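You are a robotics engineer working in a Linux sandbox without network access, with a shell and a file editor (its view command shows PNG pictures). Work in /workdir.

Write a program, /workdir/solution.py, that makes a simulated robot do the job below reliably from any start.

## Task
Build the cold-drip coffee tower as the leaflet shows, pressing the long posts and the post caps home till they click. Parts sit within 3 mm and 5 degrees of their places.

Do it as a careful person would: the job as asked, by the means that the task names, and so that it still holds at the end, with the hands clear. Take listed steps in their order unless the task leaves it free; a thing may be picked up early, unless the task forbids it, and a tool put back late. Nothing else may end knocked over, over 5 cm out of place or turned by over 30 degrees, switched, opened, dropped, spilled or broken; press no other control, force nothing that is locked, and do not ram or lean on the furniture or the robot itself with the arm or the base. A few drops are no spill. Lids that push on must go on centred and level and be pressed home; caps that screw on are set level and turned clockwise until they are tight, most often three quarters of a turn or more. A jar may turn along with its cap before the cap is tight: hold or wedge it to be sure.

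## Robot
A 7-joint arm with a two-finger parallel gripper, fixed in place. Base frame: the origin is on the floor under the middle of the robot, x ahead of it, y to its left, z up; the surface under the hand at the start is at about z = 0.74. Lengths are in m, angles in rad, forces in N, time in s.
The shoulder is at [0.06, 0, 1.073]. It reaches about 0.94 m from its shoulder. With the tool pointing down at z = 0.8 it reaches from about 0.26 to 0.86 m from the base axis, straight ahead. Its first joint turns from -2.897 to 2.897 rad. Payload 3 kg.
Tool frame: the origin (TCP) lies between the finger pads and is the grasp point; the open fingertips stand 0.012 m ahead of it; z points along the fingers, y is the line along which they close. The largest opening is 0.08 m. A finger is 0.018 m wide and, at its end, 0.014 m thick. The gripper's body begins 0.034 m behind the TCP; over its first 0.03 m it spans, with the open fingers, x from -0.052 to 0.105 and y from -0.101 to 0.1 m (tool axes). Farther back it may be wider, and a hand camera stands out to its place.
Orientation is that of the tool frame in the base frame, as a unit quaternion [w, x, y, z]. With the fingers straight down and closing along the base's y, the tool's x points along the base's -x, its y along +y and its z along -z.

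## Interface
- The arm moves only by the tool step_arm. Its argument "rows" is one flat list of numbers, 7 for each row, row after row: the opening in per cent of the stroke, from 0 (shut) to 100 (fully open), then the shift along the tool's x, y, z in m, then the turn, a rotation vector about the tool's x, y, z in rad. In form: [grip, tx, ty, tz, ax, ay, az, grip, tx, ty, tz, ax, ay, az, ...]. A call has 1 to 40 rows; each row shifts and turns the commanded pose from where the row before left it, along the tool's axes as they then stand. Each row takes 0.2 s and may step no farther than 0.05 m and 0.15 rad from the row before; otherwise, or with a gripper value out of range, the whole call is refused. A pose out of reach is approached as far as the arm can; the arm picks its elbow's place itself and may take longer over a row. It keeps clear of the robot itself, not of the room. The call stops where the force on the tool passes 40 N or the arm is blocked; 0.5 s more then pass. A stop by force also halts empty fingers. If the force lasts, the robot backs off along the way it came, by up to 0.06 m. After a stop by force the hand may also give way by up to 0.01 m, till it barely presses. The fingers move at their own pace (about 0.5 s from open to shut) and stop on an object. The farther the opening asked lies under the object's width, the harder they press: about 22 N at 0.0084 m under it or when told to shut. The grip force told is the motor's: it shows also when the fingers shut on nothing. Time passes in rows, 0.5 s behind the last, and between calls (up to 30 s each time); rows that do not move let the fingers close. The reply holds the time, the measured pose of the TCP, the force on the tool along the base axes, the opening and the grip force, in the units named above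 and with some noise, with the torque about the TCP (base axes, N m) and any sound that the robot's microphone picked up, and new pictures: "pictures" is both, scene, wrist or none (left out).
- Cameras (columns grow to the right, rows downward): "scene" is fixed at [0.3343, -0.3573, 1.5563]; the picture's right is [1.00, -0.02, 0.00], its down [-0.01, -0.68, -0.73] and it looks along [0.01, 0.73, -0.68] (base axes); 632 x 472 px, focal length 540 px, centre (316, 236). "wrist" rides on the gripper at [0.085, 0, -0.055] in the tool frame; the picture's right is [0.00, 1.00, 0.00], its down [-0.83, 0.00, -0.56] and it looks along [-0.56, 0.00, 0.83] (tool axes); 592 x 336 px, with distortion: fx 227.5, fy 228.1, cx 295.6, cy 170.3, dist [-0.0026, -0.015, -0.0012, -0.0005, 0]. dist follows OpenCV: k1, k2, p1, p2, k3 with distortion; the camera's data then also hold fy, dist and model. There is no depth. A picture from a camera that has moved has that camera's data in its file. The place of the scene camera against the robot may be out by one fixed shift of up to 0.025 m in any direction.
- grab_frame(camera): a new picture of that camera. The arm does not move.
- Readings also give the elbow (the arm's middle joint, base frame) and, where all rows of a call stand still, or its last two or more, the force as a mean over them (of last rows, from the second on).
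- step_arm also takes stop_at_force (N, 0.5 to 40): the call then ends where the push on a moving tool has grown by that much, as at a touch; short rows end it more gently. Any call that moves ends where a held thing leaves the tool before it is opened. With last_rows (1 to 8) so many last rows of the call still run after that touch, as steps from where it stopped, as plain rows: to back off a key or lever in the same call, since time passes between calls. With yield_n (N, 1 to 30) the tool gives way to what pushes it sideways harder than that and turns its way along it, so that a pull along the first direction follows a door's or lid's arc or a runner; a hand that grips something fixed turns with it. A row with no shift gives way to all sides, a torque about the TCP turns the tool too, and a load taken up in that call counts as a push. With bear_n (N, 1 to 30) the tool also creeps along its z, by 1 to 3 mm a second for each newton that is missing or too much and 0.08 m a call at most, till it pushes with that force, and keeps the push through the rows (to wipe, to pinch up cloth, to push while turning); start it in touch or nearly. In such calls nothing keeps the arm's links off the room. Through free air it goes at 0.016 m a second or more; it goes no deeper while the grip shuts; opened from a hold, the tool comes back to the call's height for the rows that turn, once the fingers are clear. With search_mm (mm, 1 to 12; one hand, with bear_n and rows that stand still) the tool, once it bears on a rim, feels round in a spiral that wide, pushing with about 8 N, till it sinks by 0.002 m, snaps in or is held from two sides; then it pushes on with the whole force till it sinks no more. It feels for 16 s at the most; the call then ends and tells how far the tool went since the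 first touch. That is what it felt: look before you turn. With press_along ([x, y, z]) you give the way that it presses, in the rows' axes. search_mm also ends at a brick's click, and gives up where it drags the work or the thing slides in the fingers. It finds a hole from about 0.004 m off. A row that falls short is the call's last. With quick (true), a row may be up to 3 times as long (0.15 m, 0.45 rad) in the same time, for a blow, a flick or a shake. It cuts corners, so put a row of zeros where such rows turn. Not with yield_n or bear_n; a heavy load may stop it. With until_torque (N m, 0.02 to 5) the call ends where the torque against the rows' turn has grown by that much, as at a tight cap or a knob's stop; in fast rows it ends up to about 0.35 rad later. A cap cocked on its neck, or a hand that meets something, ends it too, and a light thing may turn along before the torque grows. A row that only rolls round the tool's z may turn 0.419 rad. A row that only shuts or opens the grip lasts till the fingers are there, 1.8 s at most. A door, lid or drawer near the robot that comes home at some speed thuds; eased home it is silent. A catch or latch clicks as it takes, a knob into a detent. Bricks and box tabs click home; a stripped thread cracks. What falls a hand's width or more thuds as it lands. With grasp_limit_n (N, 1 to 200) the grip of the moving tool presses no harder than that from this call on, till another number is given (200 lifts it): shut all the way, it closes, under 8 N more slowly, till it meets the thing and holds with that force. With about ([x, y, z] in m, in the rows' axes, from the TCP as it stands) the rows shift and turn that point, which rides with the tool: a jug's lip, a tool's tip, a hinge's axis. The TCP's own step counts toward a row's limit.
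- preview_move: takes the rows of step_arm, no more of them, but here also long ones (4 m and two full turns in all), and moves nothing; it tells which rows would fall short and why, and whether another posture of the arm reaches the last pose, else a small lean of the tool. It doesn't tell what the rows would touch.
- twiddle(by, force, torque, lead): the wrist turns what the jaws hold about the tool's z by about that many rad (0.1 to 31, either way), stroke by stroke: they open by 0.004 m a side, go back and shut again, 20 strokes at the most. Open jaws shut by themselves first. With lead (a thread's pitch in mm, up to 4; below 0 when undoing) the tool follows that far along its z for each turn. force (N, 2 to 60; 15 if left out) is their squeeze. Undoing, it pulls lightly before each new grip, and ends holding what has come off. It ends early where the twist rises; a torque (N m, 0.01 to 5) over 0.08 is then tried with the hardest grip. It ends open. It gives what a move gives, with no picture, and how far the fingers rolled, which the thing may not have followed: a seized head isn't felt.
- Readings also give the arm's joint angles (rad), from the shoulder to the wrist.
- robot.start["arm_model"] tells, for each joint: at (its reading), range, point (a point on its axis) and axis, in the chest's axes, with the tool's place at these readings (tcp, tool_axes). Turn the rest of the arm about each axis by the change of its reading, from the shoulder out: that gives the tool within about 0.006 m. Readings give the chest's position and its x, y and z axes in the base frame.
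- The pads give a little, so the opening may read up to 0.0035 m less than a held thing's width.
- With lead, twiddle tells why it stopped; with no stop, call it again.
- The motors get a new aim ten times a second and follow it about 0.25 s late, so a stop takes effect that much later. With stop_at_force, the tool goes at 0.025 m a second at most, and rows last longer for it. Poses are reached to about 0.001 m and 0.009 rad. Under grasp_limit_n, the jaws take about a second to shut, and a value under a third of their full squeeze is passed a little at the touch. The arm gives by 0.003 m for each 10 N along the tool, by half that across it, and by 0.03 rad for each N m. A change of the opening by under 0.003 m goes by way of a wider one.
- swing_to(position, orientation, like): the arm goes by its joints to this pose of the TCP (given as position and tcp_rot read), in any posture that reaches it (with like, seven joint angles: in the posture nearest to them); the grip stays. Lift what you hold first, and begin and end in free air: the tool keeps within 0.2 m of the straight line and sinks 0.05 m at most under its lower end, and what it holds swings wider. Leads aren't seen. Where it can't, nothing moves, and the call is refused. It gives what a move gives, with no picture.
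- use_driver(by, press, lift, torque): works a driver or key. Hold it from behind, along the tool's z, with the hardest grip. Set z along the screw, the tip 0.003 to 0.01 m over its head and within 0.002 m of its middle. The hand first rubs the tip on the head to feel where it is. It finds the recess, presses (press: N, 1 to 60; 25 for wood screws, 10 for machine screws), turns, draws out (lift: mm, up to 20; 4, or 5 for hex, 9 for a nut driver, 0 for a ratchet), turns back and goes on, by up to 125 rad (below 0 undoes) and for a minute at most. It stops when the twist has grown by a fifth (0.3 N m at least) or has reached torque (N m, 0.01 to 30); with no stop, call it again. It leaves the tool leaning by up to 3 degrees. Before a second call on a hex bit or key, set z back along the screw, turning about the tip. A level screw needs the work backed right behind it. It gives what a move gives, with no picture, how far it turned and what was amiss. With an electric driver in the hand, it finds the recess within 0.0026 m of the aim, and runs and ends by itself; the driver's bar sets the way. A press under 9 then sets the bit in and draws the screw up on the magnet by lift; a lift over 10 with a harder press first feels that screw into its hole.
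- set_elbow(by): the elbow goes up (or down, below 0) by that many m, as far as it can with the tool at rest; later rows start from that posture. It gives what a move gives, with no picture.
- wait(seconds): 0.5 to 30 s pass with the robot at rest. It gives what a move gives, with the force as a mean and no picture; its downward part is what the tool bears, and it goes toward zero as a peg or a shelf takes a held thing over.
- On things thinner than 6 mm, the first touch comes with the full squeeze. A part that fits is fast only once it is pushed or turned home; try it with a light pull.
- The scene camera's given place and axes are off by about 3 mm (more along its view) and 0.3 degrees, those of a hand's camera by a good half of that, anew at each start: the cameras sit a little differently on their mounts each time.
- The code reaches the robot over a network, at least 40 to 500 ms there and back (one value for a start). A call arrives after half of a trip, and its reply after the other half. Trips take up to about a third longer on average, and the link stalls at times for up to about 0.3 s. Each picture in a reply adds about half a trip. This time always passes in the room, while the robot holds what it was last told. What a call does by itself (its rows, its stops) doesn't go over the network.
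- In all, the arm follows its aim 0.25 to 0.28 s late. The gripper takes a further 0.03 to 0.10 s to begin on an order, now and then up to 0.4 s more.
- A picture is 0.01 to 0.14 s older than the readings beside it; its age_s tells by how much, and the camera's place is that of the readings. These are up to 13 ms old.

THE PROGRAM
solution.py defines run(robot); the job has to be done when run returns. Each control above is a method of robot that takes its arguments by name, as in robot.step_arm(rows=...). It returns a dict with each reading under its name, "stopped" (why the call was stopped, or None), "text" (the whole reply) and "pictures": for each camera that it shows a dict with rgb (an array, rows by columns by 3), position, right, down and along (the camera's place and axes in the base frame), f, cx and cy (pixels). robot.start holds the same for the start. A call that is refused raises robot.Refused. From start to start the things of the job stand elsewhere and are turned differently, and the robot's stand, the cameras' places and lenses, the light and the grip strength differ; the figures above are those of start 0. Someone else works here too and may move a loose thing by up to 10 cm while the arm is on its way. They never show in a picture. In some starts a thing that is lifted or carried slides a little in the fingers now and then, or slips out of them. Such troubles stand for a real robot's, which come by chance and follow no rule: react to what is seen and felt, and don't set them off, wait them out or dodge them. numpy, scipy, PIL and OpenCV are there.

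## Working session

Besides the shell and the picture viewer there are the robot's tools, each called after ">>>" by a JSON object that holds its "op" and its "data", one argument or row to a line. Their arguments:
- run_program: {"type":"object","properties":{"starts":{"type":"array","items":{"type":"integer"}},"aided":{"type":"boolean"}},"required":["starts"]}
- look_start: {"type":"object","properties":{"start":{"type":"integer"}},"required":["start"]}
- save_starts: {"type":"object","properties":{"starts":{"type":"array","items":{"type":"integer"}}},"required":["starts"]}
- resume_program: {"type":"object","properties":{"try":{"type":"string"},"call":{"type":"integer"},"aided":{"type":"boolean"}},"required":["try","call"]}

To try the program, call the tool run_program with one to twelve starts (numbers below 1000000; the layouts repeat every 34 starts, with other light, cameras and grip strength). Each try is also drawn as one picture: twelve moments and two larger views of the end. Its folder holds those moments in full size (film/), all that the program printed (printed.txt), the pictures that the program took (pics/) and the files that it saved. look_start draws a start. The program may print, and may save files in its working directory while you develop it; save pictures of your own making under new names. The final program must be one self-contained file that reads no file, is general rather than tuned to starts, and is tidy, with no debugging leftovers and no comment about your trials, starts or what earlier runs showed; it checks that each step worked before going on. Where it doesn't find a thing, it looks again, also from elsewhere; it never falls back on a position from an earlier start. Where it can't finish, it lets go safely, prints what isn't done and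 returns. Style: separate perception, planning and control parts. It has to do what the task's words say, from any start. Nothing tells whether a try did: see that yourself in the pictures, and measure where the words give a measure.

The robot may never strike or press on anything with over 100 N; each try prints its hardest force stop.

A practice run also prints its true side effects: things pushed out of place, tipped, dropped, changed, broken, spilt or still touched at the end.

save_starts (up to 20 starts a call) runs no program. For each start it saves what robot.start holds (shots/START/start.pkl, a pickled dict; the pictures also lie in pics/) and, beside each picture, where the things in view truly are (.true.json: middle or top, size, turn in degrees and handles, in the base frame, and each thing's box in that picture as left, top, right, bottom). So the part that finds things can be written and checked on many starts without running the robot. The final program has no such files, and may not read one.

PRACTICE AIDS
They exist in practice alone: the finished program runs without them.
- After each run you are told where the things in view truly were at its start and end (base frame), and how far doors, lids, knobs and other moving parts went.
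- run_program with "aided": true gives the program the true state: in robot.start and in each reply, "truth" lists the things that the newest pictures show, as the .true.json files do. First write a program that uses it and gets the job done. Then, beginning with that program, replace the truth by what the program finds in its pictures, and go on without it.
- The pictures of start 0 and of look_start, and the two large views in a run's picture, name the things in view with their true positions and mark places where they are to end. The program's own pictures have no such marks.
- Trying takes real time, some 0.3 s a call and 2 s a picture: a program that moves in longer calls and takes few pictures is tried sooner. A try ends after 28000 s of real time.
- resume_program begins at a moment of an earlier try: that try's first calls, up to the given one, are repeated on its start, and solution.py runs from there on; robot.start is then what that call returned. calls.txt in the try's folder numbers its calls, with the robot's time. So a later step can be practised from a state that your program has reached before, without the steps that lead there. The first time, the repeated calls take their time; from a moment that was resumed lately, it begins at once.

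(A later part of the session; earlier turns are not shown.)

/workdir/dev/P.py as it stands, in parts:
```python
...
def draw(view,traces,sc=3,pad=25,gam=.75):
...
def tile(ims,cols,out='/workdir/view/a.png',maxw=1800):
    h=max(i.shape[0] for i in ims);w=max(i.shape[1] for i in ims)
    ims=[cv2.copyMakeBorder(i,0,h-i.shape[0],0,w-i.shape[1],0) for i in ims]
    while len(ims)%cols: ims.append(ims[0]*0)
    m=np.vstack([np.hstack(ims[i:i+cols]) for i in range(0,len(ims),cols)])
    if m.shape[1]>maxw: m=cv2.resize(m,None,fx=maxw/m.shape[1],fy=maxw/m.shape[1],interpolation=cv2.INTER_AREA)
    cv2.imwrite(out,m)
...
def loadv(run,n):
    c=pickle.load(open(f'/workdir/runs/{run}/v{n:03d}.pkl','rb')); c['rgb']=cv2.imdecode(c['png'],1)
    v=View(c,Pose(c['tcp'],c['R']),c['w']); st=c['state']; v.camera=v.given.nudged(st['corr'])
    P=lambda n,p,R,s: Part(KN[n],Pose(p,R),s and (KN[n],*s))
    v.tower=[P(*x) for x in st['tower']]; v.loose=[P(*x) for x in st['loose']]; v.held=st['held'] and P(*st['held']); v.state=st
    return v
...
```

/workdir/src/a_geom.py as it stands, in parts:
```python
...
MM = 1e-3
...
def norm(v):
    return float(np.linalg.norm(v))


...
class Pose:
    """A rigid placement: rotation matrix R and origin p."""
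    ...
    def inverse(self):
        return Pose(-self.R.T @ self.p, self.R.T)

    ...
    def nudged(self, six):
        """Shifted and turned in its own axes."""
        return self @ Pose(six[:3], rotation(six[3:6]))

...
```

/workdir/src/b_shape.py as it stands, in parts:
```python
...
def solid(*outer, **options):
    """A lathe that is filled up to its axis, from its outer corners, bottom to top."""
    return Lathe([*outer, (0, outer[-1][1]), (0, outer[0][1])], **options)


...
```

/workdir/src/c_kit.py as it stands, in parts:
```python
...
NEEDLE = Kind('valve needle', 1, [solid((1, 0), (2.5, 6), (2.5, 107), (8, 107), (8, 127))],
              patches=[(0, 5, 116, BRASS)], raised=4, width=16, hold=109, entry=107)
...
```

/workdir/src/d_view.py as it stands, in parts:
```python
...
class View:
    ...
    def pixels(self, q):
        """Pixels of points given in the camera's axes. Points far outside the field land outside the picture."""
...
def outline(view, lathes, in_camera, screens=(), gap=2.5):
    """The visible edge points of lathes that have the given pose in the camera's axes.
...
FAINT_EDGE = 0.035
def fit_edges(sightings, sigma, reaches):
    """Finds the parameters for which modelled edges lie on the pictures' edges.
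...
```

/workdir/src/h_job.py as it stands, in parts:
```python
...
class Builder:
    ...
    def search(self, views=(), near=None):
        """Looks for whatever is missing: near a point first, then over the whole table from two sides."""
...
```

```bash
cd /workdir; for s in 1 4 6 9 13 16 20 22; do echo -n "== $s: "; grep -E "TAKE|HEARD|TROUBLE|PRESS|END" runs/025_start$s/log.txt | sed -E "s/^TAKE ([a-z]+) ([a-z]+) call.*/|\1/; s/ *HEARD \[(.*)\] call.* z (.*)/\1@\2/; s/ *PRESS.*/P/; s/ *TROUBLE \((.*),\).*/!\1/" | tr -d "'" | tr '\n' ' '; echo; done
```

```text
== 1: |long P snap@210.5 |long P snap@210.5 |long P snap@210.2 |glass |funnel |round pop@186.5 P P P |grounds snap@236.0 |filter |shower |short |short pop@304.0 P P P |short thud@397.4 !the part slipped out of the fingers END cpu 60 s, t 746, tower 12 
== 4: |post |long P snap@210.6 |long P snap@210.5 |long P snap@210.6 |glass !the glass carafe is not where it was |glass |funnel |round |grounds |filter |shower |short |short |short |round |post snap@316.6 P |post snap@315.4 P |post snap@316.5 P |water |flask |valve !the valve needle does not go in END cpu 88 s, t 1067, tower 19 
== 6: |long P snap@210.4 |long P snap@210.2 |long P snap@210.4 |glass |funnel |round |grounds !the grounds cylinder is not where it was |grounds pop@236.9 P snap@210.4 P P |filter |shower |short pop@304.4 P snap@345.5 P P |short |short |round |post snap@317.2 P pop@335.4 P P P snap@325.4 |post snap@316.2 P |post snap@315.8 P |water |flask |valve !the valve needle does not go in END cpu 83 s, t 1148, tower 19 
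== 9: |long P snap@210.5 |long P snap@210.3 |long !the part slipped out of the fingers END cpu 40 s, t 221, tower 3 
== 13: |long P snap@210.3 |long P snap@210.4 |long P snap@210.5 |glass |funnel |round pop@217.8 !the round shelf does not go in END cpu 51 s, t 486, tower 6 
== 16: |long P snap@210.4 |long P snap@210.5 |long P snap@210.3 |glass |funnel |round !the round shelf is not where it was |round |grounds |filter |shower |short |short pop@303.1 P snap@325.3 P P |short |round |post snap@317.3 P |post snap@315.5 P pop@335.4 P P P |post snap@316.1 P |water |flask snap@403.0 |valve END cpu 88 s, t 1255, tower 20 
== 20: |long P snap@210.4 |long P snap@210.4 |long P snap@210.1 |glass |funnel |round pop@216.2 snap@215.7 pop@215.6 snap@215.6 pop@215.6 snap@215.7 pop@216.1 snap@215.4 pop@215.6 !the round shelf does not go in END cpu 46 s, t 465, tower 6 
== 22: |post |long P snap@210.4 |long P snap@210.6 |long P snap@210.1 |glass |funnel |round pop@187.0 P P P |grounds |filter snap@253.6 |shower |short |short |short pop@304.1 P P snap@325.3 P |round |post !the post cap is not where it was |post snap@315.9 P |post snap@316.1 P |post snap@315.6 P |water |flask |valve !the valve needle does not go in END cpu 97 s, t 1191, tower 19 
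```

```bash
cd /workdir; grep -A40 "TAKE round" runs/025_start13/log.txt | grep -v settle | cut -c1-150 | head -24; echo;  grep -A40 "TAKE round" runs/025_start20/log.txt | grep -v settle | cut -c1-150| head -16; echo; grep -A14 "TAKE valve" runs/025_start4/log.txt | cut -c1-150;  grep -A16 "TAKE valve" runs/025_start16/log.txt | cut -c1-150; tail -12 runs/025_start1/log.txt | cut -c1-330; tail -8 runs/025_start9/log.txt | cut -c1-330
```

```text
TAKE round shelf call 130 t 375 at [ 590.8 -294.6] pitch 0 turn -40->52 side 1 cost 0.6 goal [ 462.1 -456.4  172. ]
    v40 locate round shelf [ 0.  -0.4  0.9] sup 0.87 n 442
    v41 inhand firm [ 0.1 -0.2 -0.   0.2  0.8 10. ] foot [-0.6  0.2  0. ] sup 0.89 n 343 w 56.0
    v41 inhand slid [ 0.1 -0.2 -0.1  0.3  0.9 10. ] foot [-0.6  0.2  0. ] sup 0.89 n 344 w 56.0
    v42 inhand firm [ 0.9  1.2  0.  -0.9  1.8 -1.8] foot [ 1.6 -0.4 -0.1] sup 0.93 n 348 w 56.0
    v42 inhand slid [ 0.9  1.3  0.  -0.9  1.8 -1.5] foot [ 1.6 -0.4 -0.1] sup 0.93 n 348 w 56.0
    v42 locate tower6 [-0.9  0.7 14.2] sup 0.86 n 373
    feel -0 mm 3.5 N free F [-0.1 -0.1 -1.1] w 55.3 foot [ 461.7 -455.6  209.8]
      HEARD ['pop'] call 143 F [ 0.4 -0.2  2.6] z 217.8
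    feel -35 mm 3.5 N touch F [ 2.  -1.9 -0.2] w 55.3 foot [ 460.1 -455.6  202.8]
    feel -35 mm 8.0 N touch F [ 1.4 -1.5  0.8] w 55.3 foot [ 460.7 -456.   202.4]
    feel -32 mm 3.5 N touch F [ 0.6 -1.2 -0.9] w 55.3 foot [ 463.  -455.2  198.9]
    feel -31 mm 8.0 N touch F [ 0.4 -0.2 -0.9] w 55.3 foot [ 463.2 -455.1  176.8]
    feel -34 mm 3.5 N touch F [1.7 1.9 1.1] w 55.3 foot [ 459.7 -455.5  201.9]
    feel -34 mm 8.0 N touch F [2.8 1.9 0.1] w 55.3 foot [ 459.4 -455.2  202.1]
    feel -33 mm 3.5 N touch F [0.3 0.9 0. ] w 55.3 foot [ 461.2 -453.9  200.5]
    feel -32 mm 8.0 N touch F [ 0.8 -2.8  1. ] w 55.3 foot [ 461.1 -453.8  191.9]
    feel -33 mm 3.5 N touch F [-1.7  3.8 -1.5] w 55.4 foot [ 462.1 -457.8  197.3]
    feel -29 mm 8.0 N touch F [-1.7  4.1 -1.8] w 55.4 foot [ 462.1 -457.9  197. ]
    feel -34 mm 3.5 N touch F [-3.7  1.1 -2.2] w 55.3 foot [ 464.2 -455.3  197. ]
    feel -29 mm 8.0 N touch F [-4.2  1.4  0.1] w 55.3 foot [ 464.4 -454.9  176.7]
    feel -34 mm 3.5 N touch F [ 0.  -0.3  0.6] w 55.3 foot [ 455.8 -457.3  201.7]
    feel -34 mm 8.0 N touch F [ 0.  -0.1  0. ] w 55.3 foot [ 456.4 -457.3  201.5]
  TROUBLE ('the round shelf does not go in',) call 188

TAKE round shelf call 129 t 374 at [310.4 642.7] pitch 0 turn -49->-31 side 1 cost 0.9 goal [485.5 538.  172. ]
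    v40 locate round shelf [0.  0.7 0.7] sup 0.89 n 453
    v41 inhand firm [ -0.2   0.3   0.3  -5.4  -2.7 -20.4] foot [ 1.4  0.2 -0.5] sup 0.85 n 331 w 56.1
    v41 inhand slid [ -0.2   0.4   0.4  -4.9  -2.8 -20.4] foot [ 1.4  0.2 -0.6] sup 0.85 n 329 w 56.1
    v42 inhand firm [-0.1  0.2  0.2  0.6 -0.5  1.8] foot [ 0.1  0.1 -0.1] sup 0.92 n 332 w 56.1
    v42 inhand slid [-0.1  0.2  0.2  0.9 -0.4  1.9] foot [ 0.1  0.1 -0.2] sup 0.92 n 330 w 56.1
    v42 locate tower6 [-0.   0.9 -7.7] sup 0.95 n 380
    feel -0 mm 3.5 N free F [ 0.2 -0.4 -1.3] w 55.2 foot [485.4 538.6 208.7]
      HEARD ['pop'] call 142 F [ 0.  -0.2  0.7] z 216.2
      HEARD ['snap'] call 144 F [-0.7  0.2  4.4] z 215.7
      HEARD ['pop'] call 146 F [ 0.6 -0.4 -0.1] z 215.6
    feel -34 mm 3.5 N touch F [ 0.6 -0.4 -0.1] w 55.2 foot [485.8 539.5 201.6]
      HEARD ['snap'] call 147 F [ 0.3 -1.3  0.6] z 215.6
    feel -34 mm 8.0 N touch F [ 0.3 -1.3  0.6] w 55.2 foot [486.4 538.8 201.6]
      HEARD ['pop'] call 149 F [-0.1  0.3  2.5] z 215.6
    feel -33 mm 3.5 N touch F [ 0.1 -0.3  1.5] w 55.2 foot [487.1 539.9 201.5]

TAKE valve needle call 412 t 982 at [703.4 179. ] pitch 0 turn -2->-3 side 0 cost 6.4 goal [426.  314.5 296.3]
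    v99 locate valve needle [-0.8  0.3 -0. ] sup 0.53 n 81
    settle 0.9/4
    v100 inhand firm [ 0.2 -0.2 -0.  -2.1 -3.4  0. ] foot [ 0.1 -0.7  0. ] sup 0.72 n 80 w 15.0
    v100 inhand slid [  2.4   4.7  -3.1  16.7 -22.2  -0. ] foot [-8.4 -1.1  3.1] sup 0.86 n 83 w 15.0
    v101 inhand firm [ 0.5 -0.   0.  -0.6 -0.5 -0. ] foot [-0.2 -0.6 -0. ] sup 0.85 n 79 w 15.0
    v101 inhand slid [  1.5   1.5  -0.5 -40.7  23.6  -0. ] foot [ 3.8 -0.6  0.7] sup 0.90 n 81 w 15.0
    v101 locate tower19 [ 0.2 -0.1  1.3] sup 0.81 n 454
    feel -9 mm 3.5 N free F [-1.4  0.6 -0.5] w 15.0 foot [425.8 314.7 415.9]
    settle 0.9/4 0.4/6
    feel -115 mm 3.5 N touch F [-0.1 -0.1  0.2] w 15.0 foot [426.8 314.4 398.8]
    feel -106 mm 8.0 N touch F [-0.4  0.1  0.2] w 15.0 foot [426.7 314.3 398.8]
    settle 0.6/7 0.8/7 0.7/5 0.5/4
    feel -114 mm 3.5 N touch F [-0.3 -0.3  0.1] w 15.0 foot [428.1 315.3 399.1]
    feel -107 mm 8.0 N touch F [-0.1  0.  -0.1] w 15.0 foot [427.7 315.2 399.1]
TAKE valve needle call 427 t 1148 at [630.2 153. ] pitch 20 turn 4->2 side 0 cost 12.4 goal [577.  506.7 296.3]
    v96 locate valve needle [-1.7  0.3 -0. ] sup 0.58 n 106
    settle 0.9/2
    v97 inhand firm [ 0.5 -0.3  0.  -1.6 -3.3 -0. ] foot [-0. -1. -0.] sup 0.75 n 110 w 15.1
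    v97 inhand slid [ 3.9  5.9 -1.3  3.6 -7.7  0. ] foot [-7.  -1.   3.9] sup 0.89 n 112 w 15.1
    v98 inhand firm [-0.2  0.3 -0.  -0.3  1.4  0. ] foot [-0.   0.5  0. ] sup 0.93 n 111 w 15.1
    v98 inhand slid [ 0.6  1.8 -0.6  0.3  1.6  0. ] foot [-1.5  0.6  1.2] sup 0.95 n 111 w 15.1
    v98 locate tower19 [-0.1 -0.5  3.2] sup 0.74 n 347
    feel -10 mm 3.5 N free F [ 0.2 -0.3  0.1] w 15.1 foot [577.2 505.8 415.9]
    settle 0.6/6 0.2/5
    feel -115 mm 3.5 N touch F [-0.8 -0.1  0. ] w 15.1 foot [576.4 506.5 400.8]
    feel -108 mm 8.0 N touch F [-0.8  0.   0.8] w 15.1 foot [576.6 506.4 400.8]
    settle 0.4/5
    feel -115 mm 3.5 N touch F [0.7 0.3 0.3] w 15.1 foot [578.4 508.5 400.8]
    feel -108 mm 8.0 N touch F [-0.3 -0.3  0.9] w 15.1 foot [578.9 508.5 400.8]
    settle 0.7/8 0.7/9 0.6/5
    feel -115 mm 3.5 N touch F [-0.2 -0.2  0.2] w 15.1 foot [575.7 504.7 400.7]
  PRESS short post [437.6 497.9 313. ]
    settle 0.7/2
    feel -18 mm 14.0 N touch F [-0.2  0.4  0.9] w 0.1 tip [438.3 498.3 313.3]
TAKE short post call 276 t 722 at [637.9 287.7] pitch 0 turn -23->1 side 0 cost 0.9 goal [338.  442.6 184. ]
    v64 locate short post [ 0.4  0.2 -0. ] sup 0.87 n 106
    settle 0.9/3
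    v65 inhand firm [ 0.4 -0.2  0.   0.   1.4 -0. ] foot [-0.2 -0.2 -0. ] sup 0.98 n 102 w 9.4
    v65 inhand slid [ 0.4 -0.2  0.2 -0.   2.2 -0. ] foot [-0.1 -0.2 -0.2] sup 0.98 n 102 w 9.4
      HEARD ['thud'] call 284 F [ 0.4 -0.1 -0.5] z 397.4
      STOP call 284 ['contact_force: [0.4, -0.1, -0.5]', 'grip_width: 0.0003', 'gripper_force: 26.1', 'joint angles: [0.253, 0.276, 0.243, 1.545, -0.066, 1.326, 0.436]', "joints allow a turn about the tool's z of: [1.571, -4.189]", 'heard: thud', 'stopped in row 8: the held thing left the tool; the commanded pose is now the meas
  TROUBLE ('the part slipped out of the fingers',) call 284
END cpu 60 s, t 746, tower 12
      HEARD ['snap'] call 68 F [0.  0.8 2.8] z 210.3
    feel -19 mm 14.0 N touch F [0.  0.8 2.8] w 0.0 tip [499.7 491.5 198.3]
TAKE long post call 69 t 206 at [606.5 280.4] pitch 0 turn 1->2 side 0 cost 1.2 goal [389.6 458.2  12.5]
    v28 locate long post [-0.   0.5  0. ] sup 0.93 n 86
    settle 0.6/4 0.5/7
      STOP call 77 ['contact_force: [0.7, -0.1, 0.0]', 'mean force: [0.01, -0.21, 0.29]', 'grip_width: 0.0001', 'gripper_force: 30.3', 'joint angles: [0.745, 0.342, -0.29, 1.95, 0.124, 0.866, -0.101]', "joints allow a turn about the tool's z of: [2.618, -3.665]", 'stopped in row 7: the held thing left the tool; the commanded pos
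  TROUBLE ('the part slipped out of the fingers',) call 77
END cpu 40 s, t 221, tower 3
```

```bash
cd /workdir; for s in 1 22; do grep -A75 "TAKE round" runs/025_start$s/log.txt | grep -E "feel|HEARD|PRESS|TAKE" | head -14 | cut -c1-140; echo; done; grep -E "feel|HEARD|PRESS|TAKE" runs/025_start6/log.txt | grep -A58 -m1 "TAKE short" | cut -c1-130 | grep -v "3.5 N free"
```

```text
TAKE round shelf call 129 t 360 at [219.8 679.8] pitch 0 turn -52->36 side 1 cost 0.6 goal [371.9 499.8 172. ]
      HEARD ['pop'] call 144 F [ 0.4 -0.9  0.3] z 186.5
    feel -34 mm 3.5 N touch F [ 0.4 -0.9  0.3] w 55.6 foot [371.7 498.8 173. ]
  PRESS long post [340.4 557.1 198.5]
    feel -19 mm 14.0 N touch F [0.1 0.4 1.7] w 0.0 tip [340.6 557.8 198.3]
  PRESS long post [337.8 443.4 198.5]
    feel -19 mm 14.0 N touch F [-0.2 -0.2  1.1] w 0.0 tip [337.5 444.6 198.4]
  PRESS long post [438.1 497.9 198.5]
    feel -19 mm 14.0 N touch F [-0.5 -0.3  1.2] w 0.0 tip [438.4 498.2 198.3]
TAKE grounds cylinder call 162 t 440 at [437.7 229.5] pitch 0 turn -1->1 side 0 cost 0.4 goal [372.1 499.5 166.5]
    feel -10 mm 3.5 N free F [-0.3  0.4 -1.3] w 54.5 foot [371.9 500.  195.2]
      HEARD ['snap'] call 180 F [-1.   0.1  1.5] z 236.0
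    feel -25 mm 3.5 N touch F [-1.   0.1  1.5] w 54.5 foot [371.9 499.1 166.5]
TAKE filter disc call 183 t 484 at [165.1 532.7] pitch 0 turn -39->0 side 0 cost 3.1 goal [371.7 498.7 192. ]

TAKE round shelf call 150 t 389 at [223.9 667.1] pitch 0 turn -64->-14 side 1 cost 0.7 goal [338.4 460.  172. ]
      HEARD ['pop'] call 165 F [-0.2 -0.7 -0.7] z 187.0
    feel -33 mm 3.5 N touch F [-0.2 -0.7 -0.7] w 55.9 foot [338.2 459.4 172.9]
  PRESS long post [360.2 521.7 198.5]
    feel -19 mm 14.0 N touch F [-1.1 -0.2  1.4] w 0.1 tip [361.2 522.5 198.5]
  PRESS long post [273.5 448.  198.5]
    feel -19 mm 14.0 N touch F [-0.2 -0.6  1.2] w 0.1 tip [274.1 449.  198.1]
  PRESS long post [380.7 409.3 198.5]
    feel -19 mm 14.0 N touch F [-0.6 -0.4  1.7] w 0.1 tip [381.3 409.7 198.4]
TAKE grounds cylinder call 183 t 463 at [391.6 171.9] pitch 0 turn -7->-19 side 0 cost 0.4 goal [338.1 459.6 166.5]
    feel -7 mm 3.5 N free F [-0.3 -0.6 -0.8] w 53.7 foot [338.2 459.6 195.5]
    feel -26 mm 3.5 N touch F [0.1 0.4 0.4] w 53.7 foot [339.4 459.1 166.3]
TAKE filter disc call 201 t 501 at [157.2 455. ] pitch 0 turn -48->2 side 0 cost 3.1 goal [339.  458.8 192. ]
    feel -7 mm 3.5 N free F [0.6 1.1 0.1] w 12.8 foot [339.4 459.6 254.2]

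TAKE short post call 217 t 566 at [649.8 327. ] pitch 0 turn -55->1 side 0 cost 1.1 goal [408.3 453.3 184. ]
      HEARD ['pop'] call 232 F [-0.5  1.5 -0.5] z 304.4
    feel -21 mm 3.5 N touch F [-0.5  1.5 -0.5] w 9.3 foot [409.5 453.1 184. ]
  PRESS short post [408.9 452.7 313. ]
    feel -19 mm 14.0 N touch F [-0.1  0.4  0.9] w 0.0 tip [409. 453. 313.]
      HEARD ['snap'] call 240 F [-0.1  0.5 -0.6] z 345.5
  PRESS long post [375.8 344.5 198.5]
    feel -20 mm 14.0 N touch F [ 0.3 -2.   1.8] w 0.0 tip [376.6 344.7 199. ]
  PRESS long post [486.7 369.9 198.5]
    feel -20 mm 14.0 N touch F [-0.2 -0.5  1.6] w 0.0 tip [486.9 370.  198.9]
TAKE short post call 250 t 652 at [688.8 286.8] pitch 0 turn -50->-38 side 0 cost 1.1 goal [486.8 369.6 184. ]
    feel -22 mm 3.5 N touch F [0.6 0.5 0.7] w 9.4 foot [487.2 369.9 184.2]
TAKE short post call 269 t 687 at [727.8 246.7] pitch 0 turn -46->-4 side 0 cost 0.9 goal [376.3 344.3 184. ]
    feel -21 mm 3.5 N touch F [ 0.1 -0.1  0.7] w 9.3 foot [375.8 343.9 184.3]
TAKE round shelf call 286 t 728 at [ 46.3 641.9] pitch 0 turn -29->31 side 1 cost 0.4 goal [423.8 388.2 290. ]
    feel -33 mm 3.5 N touch F [ 0.5 -0.3  0.7] w 55.7 foot [424.5 388.1 289.4]
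TAKE post cap call 303 t 778 at [368.2 255.4] pitch 10 turn 30->21 side 0 cost 11.0 goal [409.5 452.4 302. ]
      HEARD ['snap'] call 318 F [0.2 0.1 0.9] z 317.2
    feel -19 mm 3.5 N touch F [0.2 0.1 0.9] w 18.9 foot [408.7 452.5 301.5]
  PRESS post cap [408.6 452.  324. ]
      HEARD ['pop'] call 325 F [ 0.2 -0.3  0.2] z 335.4
    feel -20 mm 14.0 N touch F [ 0.2 -0.3  0.2] w 0.1 tip [408.8 452.3 323.4]
  PRESS post cap [408.6 452.  324. ]
    feel -18 mm 14.0 N touch F [-0.5  0.6  0.8] w 0.1 tip [409.1 452.3 323.5]
  PRESS short post [376.  342.1 313. ]
    feel -19 mm 14.0 N touch F [-0.8 -0.4  1.8] w 0.1 tip [376.5 342.7 313.5]
  PRESS short post [487.5 369.8 313. ]
      HEARD ['snap'] call 341 F [ 0.1 -0.2  0.9] z 325.4
    feel -19 mm 14.0 N touch F [ 0.1 -0.2  0.9] w 0.1 tip [488.5 370.4 313.4]
TAKE post cap call 342 t 860 at [362.2 184.2] pitch 0 turn 9->43 side 0 cost 6.3 goal [487.4 368.9 302. ]
      HEARD ['snap'] call 357 F [-0.3  0.5 -0.3] z 316.2
    feel -19 mm 3.5 N touch F [-0.3  0.5 -0.3] w 19.1 foot [487.8 368.9 301.4]
  PRESS post cap [488.1 368.9 324. ]
    feel -19 mm 14.0 N touch F [-0.8 -0.5  1.8] w 0.0 tip [488.2 369.2 323.8]
TAKE post cap call 365 t 913 at [186.9 470.3] pitch 0 turn -5->26 side 0 cost 6.2 goal [376.7 342.6 302. ]
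      HEARD ['snap'] call 382 F [-0.8  1.1  0.5] z 315.8
    feel -18 mm 3.5 N touch F [-0.8  1.1  0.5] w 18.5 foot [376.  343.6 300.9]
  PRESS post cap [376.1 341.9 324. ]
    feel -19 mm 14.0 N touch F [-0.9 -0.6  1. ] w 0.0 tip [376.4 341.8 323.5]
TAKE water flask call 390 t 969 at [692.8  94.4] pitch 0 turn 2->-3 side 0 cost 0.2 goal [424.1 387.6 286.7]
    feel -23 mm 3.5 N touch F [-0.2  0.8 -1.3] w 53.2 foot [424.1 387.6 285.2]
TAKE flask lid call 411 t 1016 at [249.9 776.7] pitch 10 turn -26->-3 side 0 cost 4.4 goal [424.5 387.6 383.3]
    feel -16 mm 3.5 N touch F [-0.1  0.2  0.6] w 57.0 foot [424.  387.6 381.9]
TAKE valve needle call 430 t 1063 at [764.8 208.6] pitch 0 turn -2->-3 side 0 cost 6.3 goal [424.  387.7 296.3]
    feel -115 mm 3.5 N touch F [ 0.1 -0.4  1.6] w 14.9 foot [424.7 388.7 398.4]
    feel -106 mm 8.0 N touch F [-0.3  0.3  0.3] w 14.9 foot [424.7 388.5 398.3]
    feel -115 mm 3.5 N touch F [ 0.  -0.2  0.1] w 14.9 foot [425.6 389.3 398.4]
    feel -106 mm 8.0 N touch F [0.6 0.  0.9] w 14.9 foot [425.2 388.8 398.3]
    feel -115 mm 3.5 N touch F [-0.1  0.   0.2] w 14.9 foot [422.3 386.9 398.3]
    feel -106 mm 8.0 N touch F [ 0.9 -0.3  0.1] w 14.9 foot [422.2 386.8 398.3]
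```

```bash
cd /workdir; grep -A45 "TAKE valve" runs/025_start16/log.txt | tail -12 | cut -c1-140; cat > dev/nd.py <<'EOF'
from P import *
ims=[]
for run,n in (('025_start4',99),('025_start4',100),('025_start4',101),('025_start16',97),('025_start16',99)):
    v=loadv(run,n)
    if v.held: P=v.tool@v.held.pose
    else: P=[p for p in v.loose+v.tower if p.kind is NEEDLE][0].pose
    t=outline(v,NEEDLE.lathes,v.camera.inverse()@P)
    c=t.pixels.mean(0); t.pixels=t.pixels[::2]
    ims.append(draw(v,[t],4,pad=28))
tile(ims,5)
EOF
cd dev; python nd.py
```

```text
    feel -108 mm 8.0 N touch F [-0.1  0.9 -0.2] w 15.1 foot [575.3 504.3 400.7]
    settle 0.5/5
    feel -115 mm 3.5 N touch F [0.8 0.1 0. ] w 15.1 foot [575.5 507.2 400.8]
    feel -108 mm 8.0 N touch F [-0.2  0.5  0.5] w 15.1 foot [575.8 507.  400.8]
    settle 0.3/7
    feel -115 mm 3.5 N touch F [-0.7  0.5 -0.3] w 15.1 foot [577.6 504.5 400.5]
    feel -108 mm 8.0 N touch F [0.2 0.5 0.1] w 15.1 foot [577.2 503.4 400.7]
    settle 0.3/8 0.2/5
    feel -115 mm 3.5 N touch F [-0.1  1.1  1.1] w 15.1 foot [578.1 509.8 293.1]
    v99 locate tower20 [-2.3 -1.1 -3.3] sup 0.54 n 657
    v99 locate valve needle [-0.  0. -0.] sup 0.76 n 66
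END cpu 88 s, t 1255, tower 20
```

View /workdir/view/a.png

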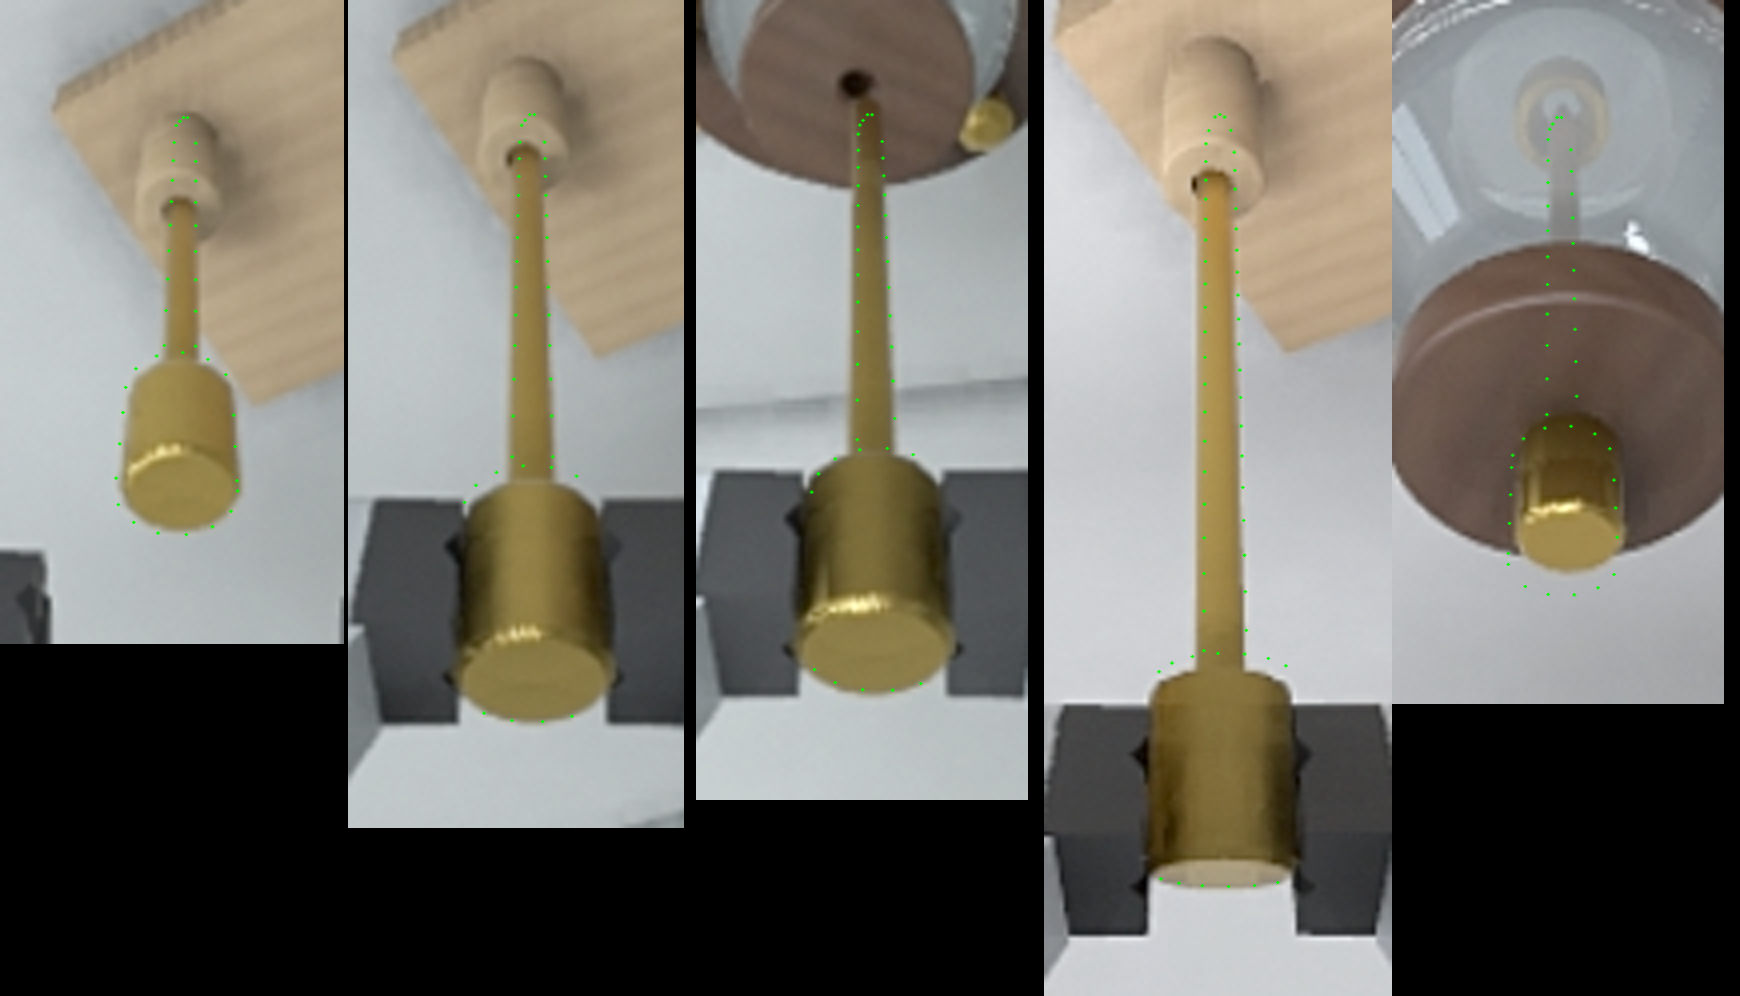

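```bash
cd /workdir; cat > dev/inh.py <<'EOF'
import re,sys,glob,collections,numpy as np
D=collections.defaultdict(list); L=collections.defaultdict(list)
num=lambda s:[float(x) for x in s.replace('[',' ').replace(']',' ').split()]
for f in sorted(sum((glob.glob(f'/workdir/runs/{r}_*/log.txt') for r in sys.argv[1:]),[])):
    for l in open(f):
        if l.startswith('TAKE'): kind=l[5:l.index(' call')]; k=0; nl=0
        m=re.search(r'v(\d+) inhand (\w+) (\[.*?\]) foot (\[.*?\]) sup (\S+)',l)
        if m:
            if m[2]=='firm': firm=(num(m[4]),float(m[5]))
            else: D[kind,min(k,1)].append((firm[1],float(m[5]),np.linalg.norm(firm[0]),np.linalg.norm(np.subtract(num(m[4]),firm[0])),f.split('/')[-2],m[1])); k+=1
        m=re.search(r'locate ([a-z ]+?)(\d*) (\[.*?\]) sup (\S+)',l)
        if m and 'kind' in dir() and l.strip()[1:].split()[0].isdigit() and int(l.strip()[1:].split()[0])>=20:
            w='tower' if m[1].startswith('tower') else 'part'
            L[kind,w,'after' if k else 'before'].append((float(m[4]),np.hypot(*num(m[3])[:2])))
for key,v in sorted(D.items()):
    a=np.array([x[:4] for x in v])
    print(key,len(v),'firm sup min %.2f med %.2f | move max %.1f | slid-firm sup med %.2f max %.2f | d med %.1f'%(a[:,0].min(),np.median(a[:,0]),a[:,2].max(),np.median(a[:,1]-a[:,0]),(a[:,1]-a[:,0]).max(),np.median(a[:,3])),[(x[4][4:],x[5],round(x[3],1)) for x in v if x[1]-x[0]>.07])
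for key,v in sorted(L.items()):
    a=np.array(v); print(key,len(v),'sup',np.sort(a[:,0])[:3],'med %.2f'%np.median(a[:,0]),'shift',np.sort(a[:,1])[-2:].round(1))
EOF
python dev/inh.py 025
```

```text
('filter disc', 0) 5 firm sup min 0.76 med 0.82 | move max 0.9 | slid-firm sup med -0.11 max -0.06 | d med 5.6 []
('filter disc', 1) 5 firm sup min 0.76 med 0.85 | move max 1.3 | slid-firm sup med -0.06 max -0.02 | d med 1.5 []
('flask lid', 0) 4 firm sup min 0.64 med 0.78 | move max 0.7 | slid-firm sup med 0.01 max 0.03 | d med 0.7 []
('flask lid', 1) 4 firm sup min 0.70 med 0.80 | move max 0.5 | slid-firm sup med 0.01 max 0.01 | d med 0.7 []
('funnel lid', 0) 7 firm sup min 0.92 med 0.97 | move max 1.6 | slid-firm sup med 0.01 max 0.03 | d med 1.3 []
('funnel lid', 1) 7 firm sup min 0.90 med 0.94 | move max 2.9 | slid-firm sup med 0.01 max 0.03 | d med 1.2 []
('glass carafe', 0) 7 firm sup min 0.80 med 0.88 | move max 1.4 | slid-firm sup med 0.00 max 0.01 | d med 0.4 []
('glass carafe', 1) 7 firm sup min 0.65 med 0.80 | move max 1.3 | slid-firm sup med -0.02 max 0.09 | d med 0.7 [('start22', '37', np.float64(0.5))]
('grounds cylinder', 0) 5 firm sup min 0.91 med 0.93 | move max 1.3 | slid-firm sup med 0.00 max 0.02 | d med 0.1 []
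('grounds cylinder', 1) 5 firm sup min 0.75 med 0.79 | move max 0.9 | slid-firm sup med 0.00 max 0.01 | d med 0.1 []
('long post', 0) 23 firm sup min 0.84 med 0.92 | move max 1.3 | slid-firm sup med -0.02 max 0.05 | d med 1.1 []
('long post', 1) 23 firm sup min 0.78 med 0.90 | move max 2.0 | slid-firm sup med -0.01 max 0.03 | d med 0.4 []
('post cap', 0) 14 firm sup min 0.79 med 0.90 | move max 1.8 | slid-firm sup med -0.22 max 0.09 | d med 1.1 [('start22', '84', np.float64(1.1))]
('post cap', 1) 14 firm sup min 0.74 med 0.85 | move max 2.3 | slid-firm sup med 0.00 max 0.03 | d med 0.5 []
('round shelf', 0) 11 firm sup min 0.85 med 0.93 | move max 1.7 | slid-firm sup med 0.00 max 0.01 | d med 0.1 []
('round shelf', 1) 11 firm sup min 0.92 med 0.94 | move max 2.1 | slid-firm sup med 0.00 max 0.01 | d med 0.0 []
('short post', 0) 15 firm sup min 0.82 med 0.92 | move max 1.7 | slid-firm sup med 0.02 max 0.08 | d med 0.8 [('start6', '69', np.float64(0.7))]
('short post', 1) 14 firm sup min 0.79 med 0.90 | move max 2.0 | slid-firm sup med -0.01 max 0.04 | d med 1.0 []
('shower lid', 0) 5 firm sup min 0.72 med 0.79 | move max 1.6 | slid-firm sup med -0.28 max -0.16 | d med 3.5 []
('shower lid', 1) 5 firm sup min 0.78 med 0.86 | move max 1.4 | slid-firm sup med -0.19 max 0.07 | d med 1.5 []
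('valve needle', 0) 4 firm sup min 0.66 med 0.71 | move max 1.0 | slid-firm sup med 0.14 max 0.14 | d med 8.7 [('start16', '97', np.float64(8.0)), ('start22', '100', np.float64(9.6)), ('start4', '100', np.float64(9.1))]
('valve needle', 1) 4 firm sup min 0.70 med 0.82 | move max 1.4 | slid-firm sup med 0.03 max 0.12 | d med 5.5 [('start6', '98', np.float64(12.5))]
('water flask', 0) 4 firm sup min 0.85 med 0.89 | move max 0.7 | slid-firm sup med 0.02 max 0.02 | d med 0.3 []
('water flask', 1) 4 firm sup min 0.50 med 0.55 | move max 2.4 | slid-firm sup med -0.05 max -0.02 | d med 2.8 []
('filter disc', 'part', 'after') 5 sup [0.69 0.72 0.73] med 0.73 shift [1.2 1.6]
('filter disc', 'part', 'before') 5 sup [0.74 0.77 0.79] med 0.79 shift [1.1 1.6]
('filter disc', 'tower', 'after') 10 sup [0.78 0.79 0.81] med 0.85 shift [0.4 1.4]
('flask lid', 'part', 'after') 4 sup [0.94 0.95 0.97] med 0.96 shift [0.4 0.8]
('flask lid', 'part', 'before') 4 sup [0.8  0.86 0.89] med 0.88 shift [0.9 1.5]
('flask lid', 'tower', 'after') 8 sup [0.6  0.61 0.64] med 0.66 shift [0.3 0.4]
('funnel lid', 'part', 'after') 7 sup [0.96 0.96 0.97] med 1.00 shift [0.8 1.3]
('funnel lid', 'part', 'before') 7 sup [0.95 1.   1.  ] med 1.00 shift [0.9 0.9]
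('funnel lid', 'tower', 'after') 14 sup [0.72 0.73 0.76] med 0.80 shift [0.9 1.1]
('glass carafe', 'part', 'after') 7 sup [0.89 0.89 0.9 ] med 0.90 shift [1.8 1.8]
('glass carafe', 'part', 'before') 8 sup [0.18 0.85 0.87] med 0.90 shift [0.9 3.5]
('glass carafe', 'tower', 'after') 14 sup [0.68 0.69 0.73] med 0.81 shift [0.6 0.7]
('grounds cylinder', 'part', 'after') 5 sup [0.8 0.8 0.8] med 0.80 shift [0.9 0.9]
('grounds cylinder', 'part', 'before') 6 sup [0.09 0.91 0.93] med 0.94 shift [0.8 6.1]
('grounds cylinder', 'tower', 'after') 10 sup [0.69 0.72 0.78] med 0.85 shift [0.3 0.4]
('long post', 'part', 'after') 23 sup [0.77 0.82 0.85] med 0.89 shift [0.6 1.1]
('long post', 'part', 'before') 24 sup [0.76 0.8  0.8 ] med 0.86 shift [0.9 0.9]
('long post', 'tower', 'after') 46 sup [0.85 0.85 0.86] med 0.92 shift [0.5 0.6]
('post cap', 'part', 'after') 12 sup [0.81 0.81 0.81] med 0.88 shift [0.7 0.7]
('post cap', 'part', 'before') 15 sup [0.   0.91 0.98] med 1.00 shift [0.9 0.9]
('post cap', 'tower', 'after') 24 sup [0.79 0.8  0.81] med 0.89 shift [0.9 1. ]
('round shelf', 'part', 'after') 9 sup [0.77 0.87 0.87] med 0.93 shift [0.1 0.1]
('round shelf', 'part', 'before') 12 sup [0.06 0.74 0.79] med 0.88 shift [1.1 2.8]
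('round shelf', 'tower', 'after') 20 sup [0.79 0.81 0.83] med 0.87 shift [1.1 1.3]
('short post', 'part', 'after') 14 sup [0.74 0.77 0.8 ] med 0.85 shift [1.2 1.6]
('short post', 'part', 'before') 15 sup [0.8  0.81 0.82] med 0.87 shift [0.9 1.5]
('short post', 'tower', 'after') 28 sup [0.84 0.84 0.85] med 0.90 shift [0.5 0.8]
('shower lid', 'part', 'after') 5 sup [0.88 0.89 0.89] med 0.89 shift [0.9 0.9]
('shower lid', 'part', 'before') 5 sup [0.54 0.78 0.84] med 0.84 shift [0.9 1.1]
('shower lid', 'tower', 'after') 10 sup [0.76 0.77 0.82] med 0.86 shift [0.4 0.5]
('valve needle', 'part', 'after') 1 sup [0.76] med 0.76 shift [0.]
('valve needle', 'part', 'before') 4 sup [0.53 0.58 0.6 ] med 0.59 shift [1.7 1.9]
('valve needle', 'tower', 'after') 5 sup [0.54 0.74 0.79] med 0.79 shift [0.9 2.5]
('water flask', 'part', 'after') 4 sup [0.62 0.63 0.64] med 0.64 shift [0.5 0.6]
('water flask', 'part', 'before') 4 sup [0.82 0.83 0.87] med 0.85 shift [0.7 0.8]
('water flask', 'tower', 'after') 8 sup [0.65 0.66 0.68] med 0.70 shift [0.6 0.6]
```

```bash
cd /workdir; cat > dev/shape.py <<'EOF'
from P import *
import glob,re
def views_of(kind,runs='025'):
    out=[]
    for f in sorted(glob.glob(f'/workdir/runs/{runs}_*/log.txt')):
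        run=f.split('/')[-2]; txt=open(f).read()
        for blk in txt.split('TAKE ')[1:]:
            if not blk.startswith(kind.name+' call'): continue
            ns=sorted({int(n) for n in re.findall(r'v(\d+) inhand',blk)})
            if len(ns)<2: continue
            v0=loadv(run,ns[0]); g=v0.held.pose
            out.append((run,loadv(run,ns[0]-1),v0,loadv(run,ns[1]),g))
    return out
def cost(lathes,S):
    tot=0;n=0
    for v,P,sig,scr in S:
        f=fit_edges([(v,lathes,lambda x:P.nudged(x),scr)],sig,(4,2,1.5,1.5))
        t=f.traces[0]; r=((t.found-t.pixels)*t.normals).sum(1)
        ok=t.strength>FAINT_EDGE
        tot+=np.where(ok,r**2/(r**2+.5),1).sum()+2*((f.x/sig)**2).sum()*.3; n+=len(r)
    return tot/n
def descend(make,x,S,steps=(1,.5,.25)):
    x=np.array(x,float); best=cost(make(x),S); print('start',best)
    for st in steps:
        for _ in range(3):
            moved=False
            for i in range(len(x)):
                for d in (st,-st):
                    y=x.copy(); y[i]+=d; c=cost(make(y),S)
                    if c<best-1e-4: x,best,moved=y,c,True; break
            if not moved: break
        print(st,x,round(best,4))
    return x
if __name__=='__main__':
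    S=[]
    sleeve=[solid((8,14),(8,50))]
    for run,vt,v0,v1,g in views_of(NEEDLE):
        p=[q for q in vt.loose if q.kind is NEEDLE][0]
        scr=[(sleeve,vt.camera.inverse()@p.pose)]
        S.append((vt,vt.camera.inverse()@p.pose,np.array([.5*MM,.5*MM,1e-6,.01,.01,1e-6]),scr))
        for v in (v0,v1):
            P=v.camera.inverse()@v.tool@g
            S.append((v,P@Pose(),np.array([1.5*MM,1.5*MM,.2*MM,.008,.008,1e-6]),[(sleeve,v.camera.inverse()@p.pose)] if v is v0 else []))
    make=lambda x:[solid((x[0],x[1]),(x[2],x[1]+6),(x[2],x[3]),(x[4]-x[6],x[3]),(x[4],x[3]+x[6]+.01),(x[4],x[5]-x[7]-.01),(x[4]-x[7],x[5]))]
    descend(make,[1,0,2.5,109,8,127,.5,.5],S)
EOF
cd dev; python shape.py; cd ..; python - <<'EOF'
import re,glob,collections,numpy as np
D=collections.defaultdict(list)
for f in glob.glob('runs/025*/log.txt'):
    for blk in open(f).read().split('TAKE ')[1:]:
        goal=float(re.search(r'goal \[.* (\S+?) *\]',blk)[1]); m=re.findall(r'touch F.*foot \[.* (\S+?) *\]',blk)
        if m and abs(float(m[-1])-goal)<4: D[blk[:blk.index(' call')],goal].append(float(m[-1]))
for k,v in sorted(D.items(),key=lambda k:k[0][1]): print(k,len(v),np.mean(v).round(1),np.std(v).round(1),min(v),max(v))
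EOF
```

```text
start 0.22919589612929026
1 [  0.    3.    2.5 109.    8.  127.   -0.5   1.5] 0.1836
0.5 [  0.5   3.    3.  109.5   8.  127.5  -1.    1. ] 0.1396
0.25 [  0.5    3.     3.   109.5    8.   127.5   -0.75   1.  ] 0.1394
('post cap', 0.0) 2 -0.2 0.2 -0.4 -0.1
('glass carafe', 17.4) 7 17.1 0.2 16.7 17.3
('funnel lid', 114.2) 7 114.0 0.2 113.8 114.4
('grounds cylinder', 166.5) 5 166.4 0.2 166.1 166.7
('round shelf', 172.0) 5 172.6 0.3 172.1 173.0
('short post', 184.0) 14 184.1 0.1 183.9 184.4
('shower lid', 234.5) 5 234.6 0.9 233.9 236.4
('water flask', 286.7) 4 285.5 0.2 285.2 285.7
('round shelf', 290.0) 4 289.6 0.2 289.4 289.9
('valve needle', 296.3) 1 293.1 0.0 293.1 293.1
('post cap', 302.0) 12 301.2 0.2 300.8 301.5
('flask lid', 383.3) 4 382.1 0.2 381.9 382.4
```

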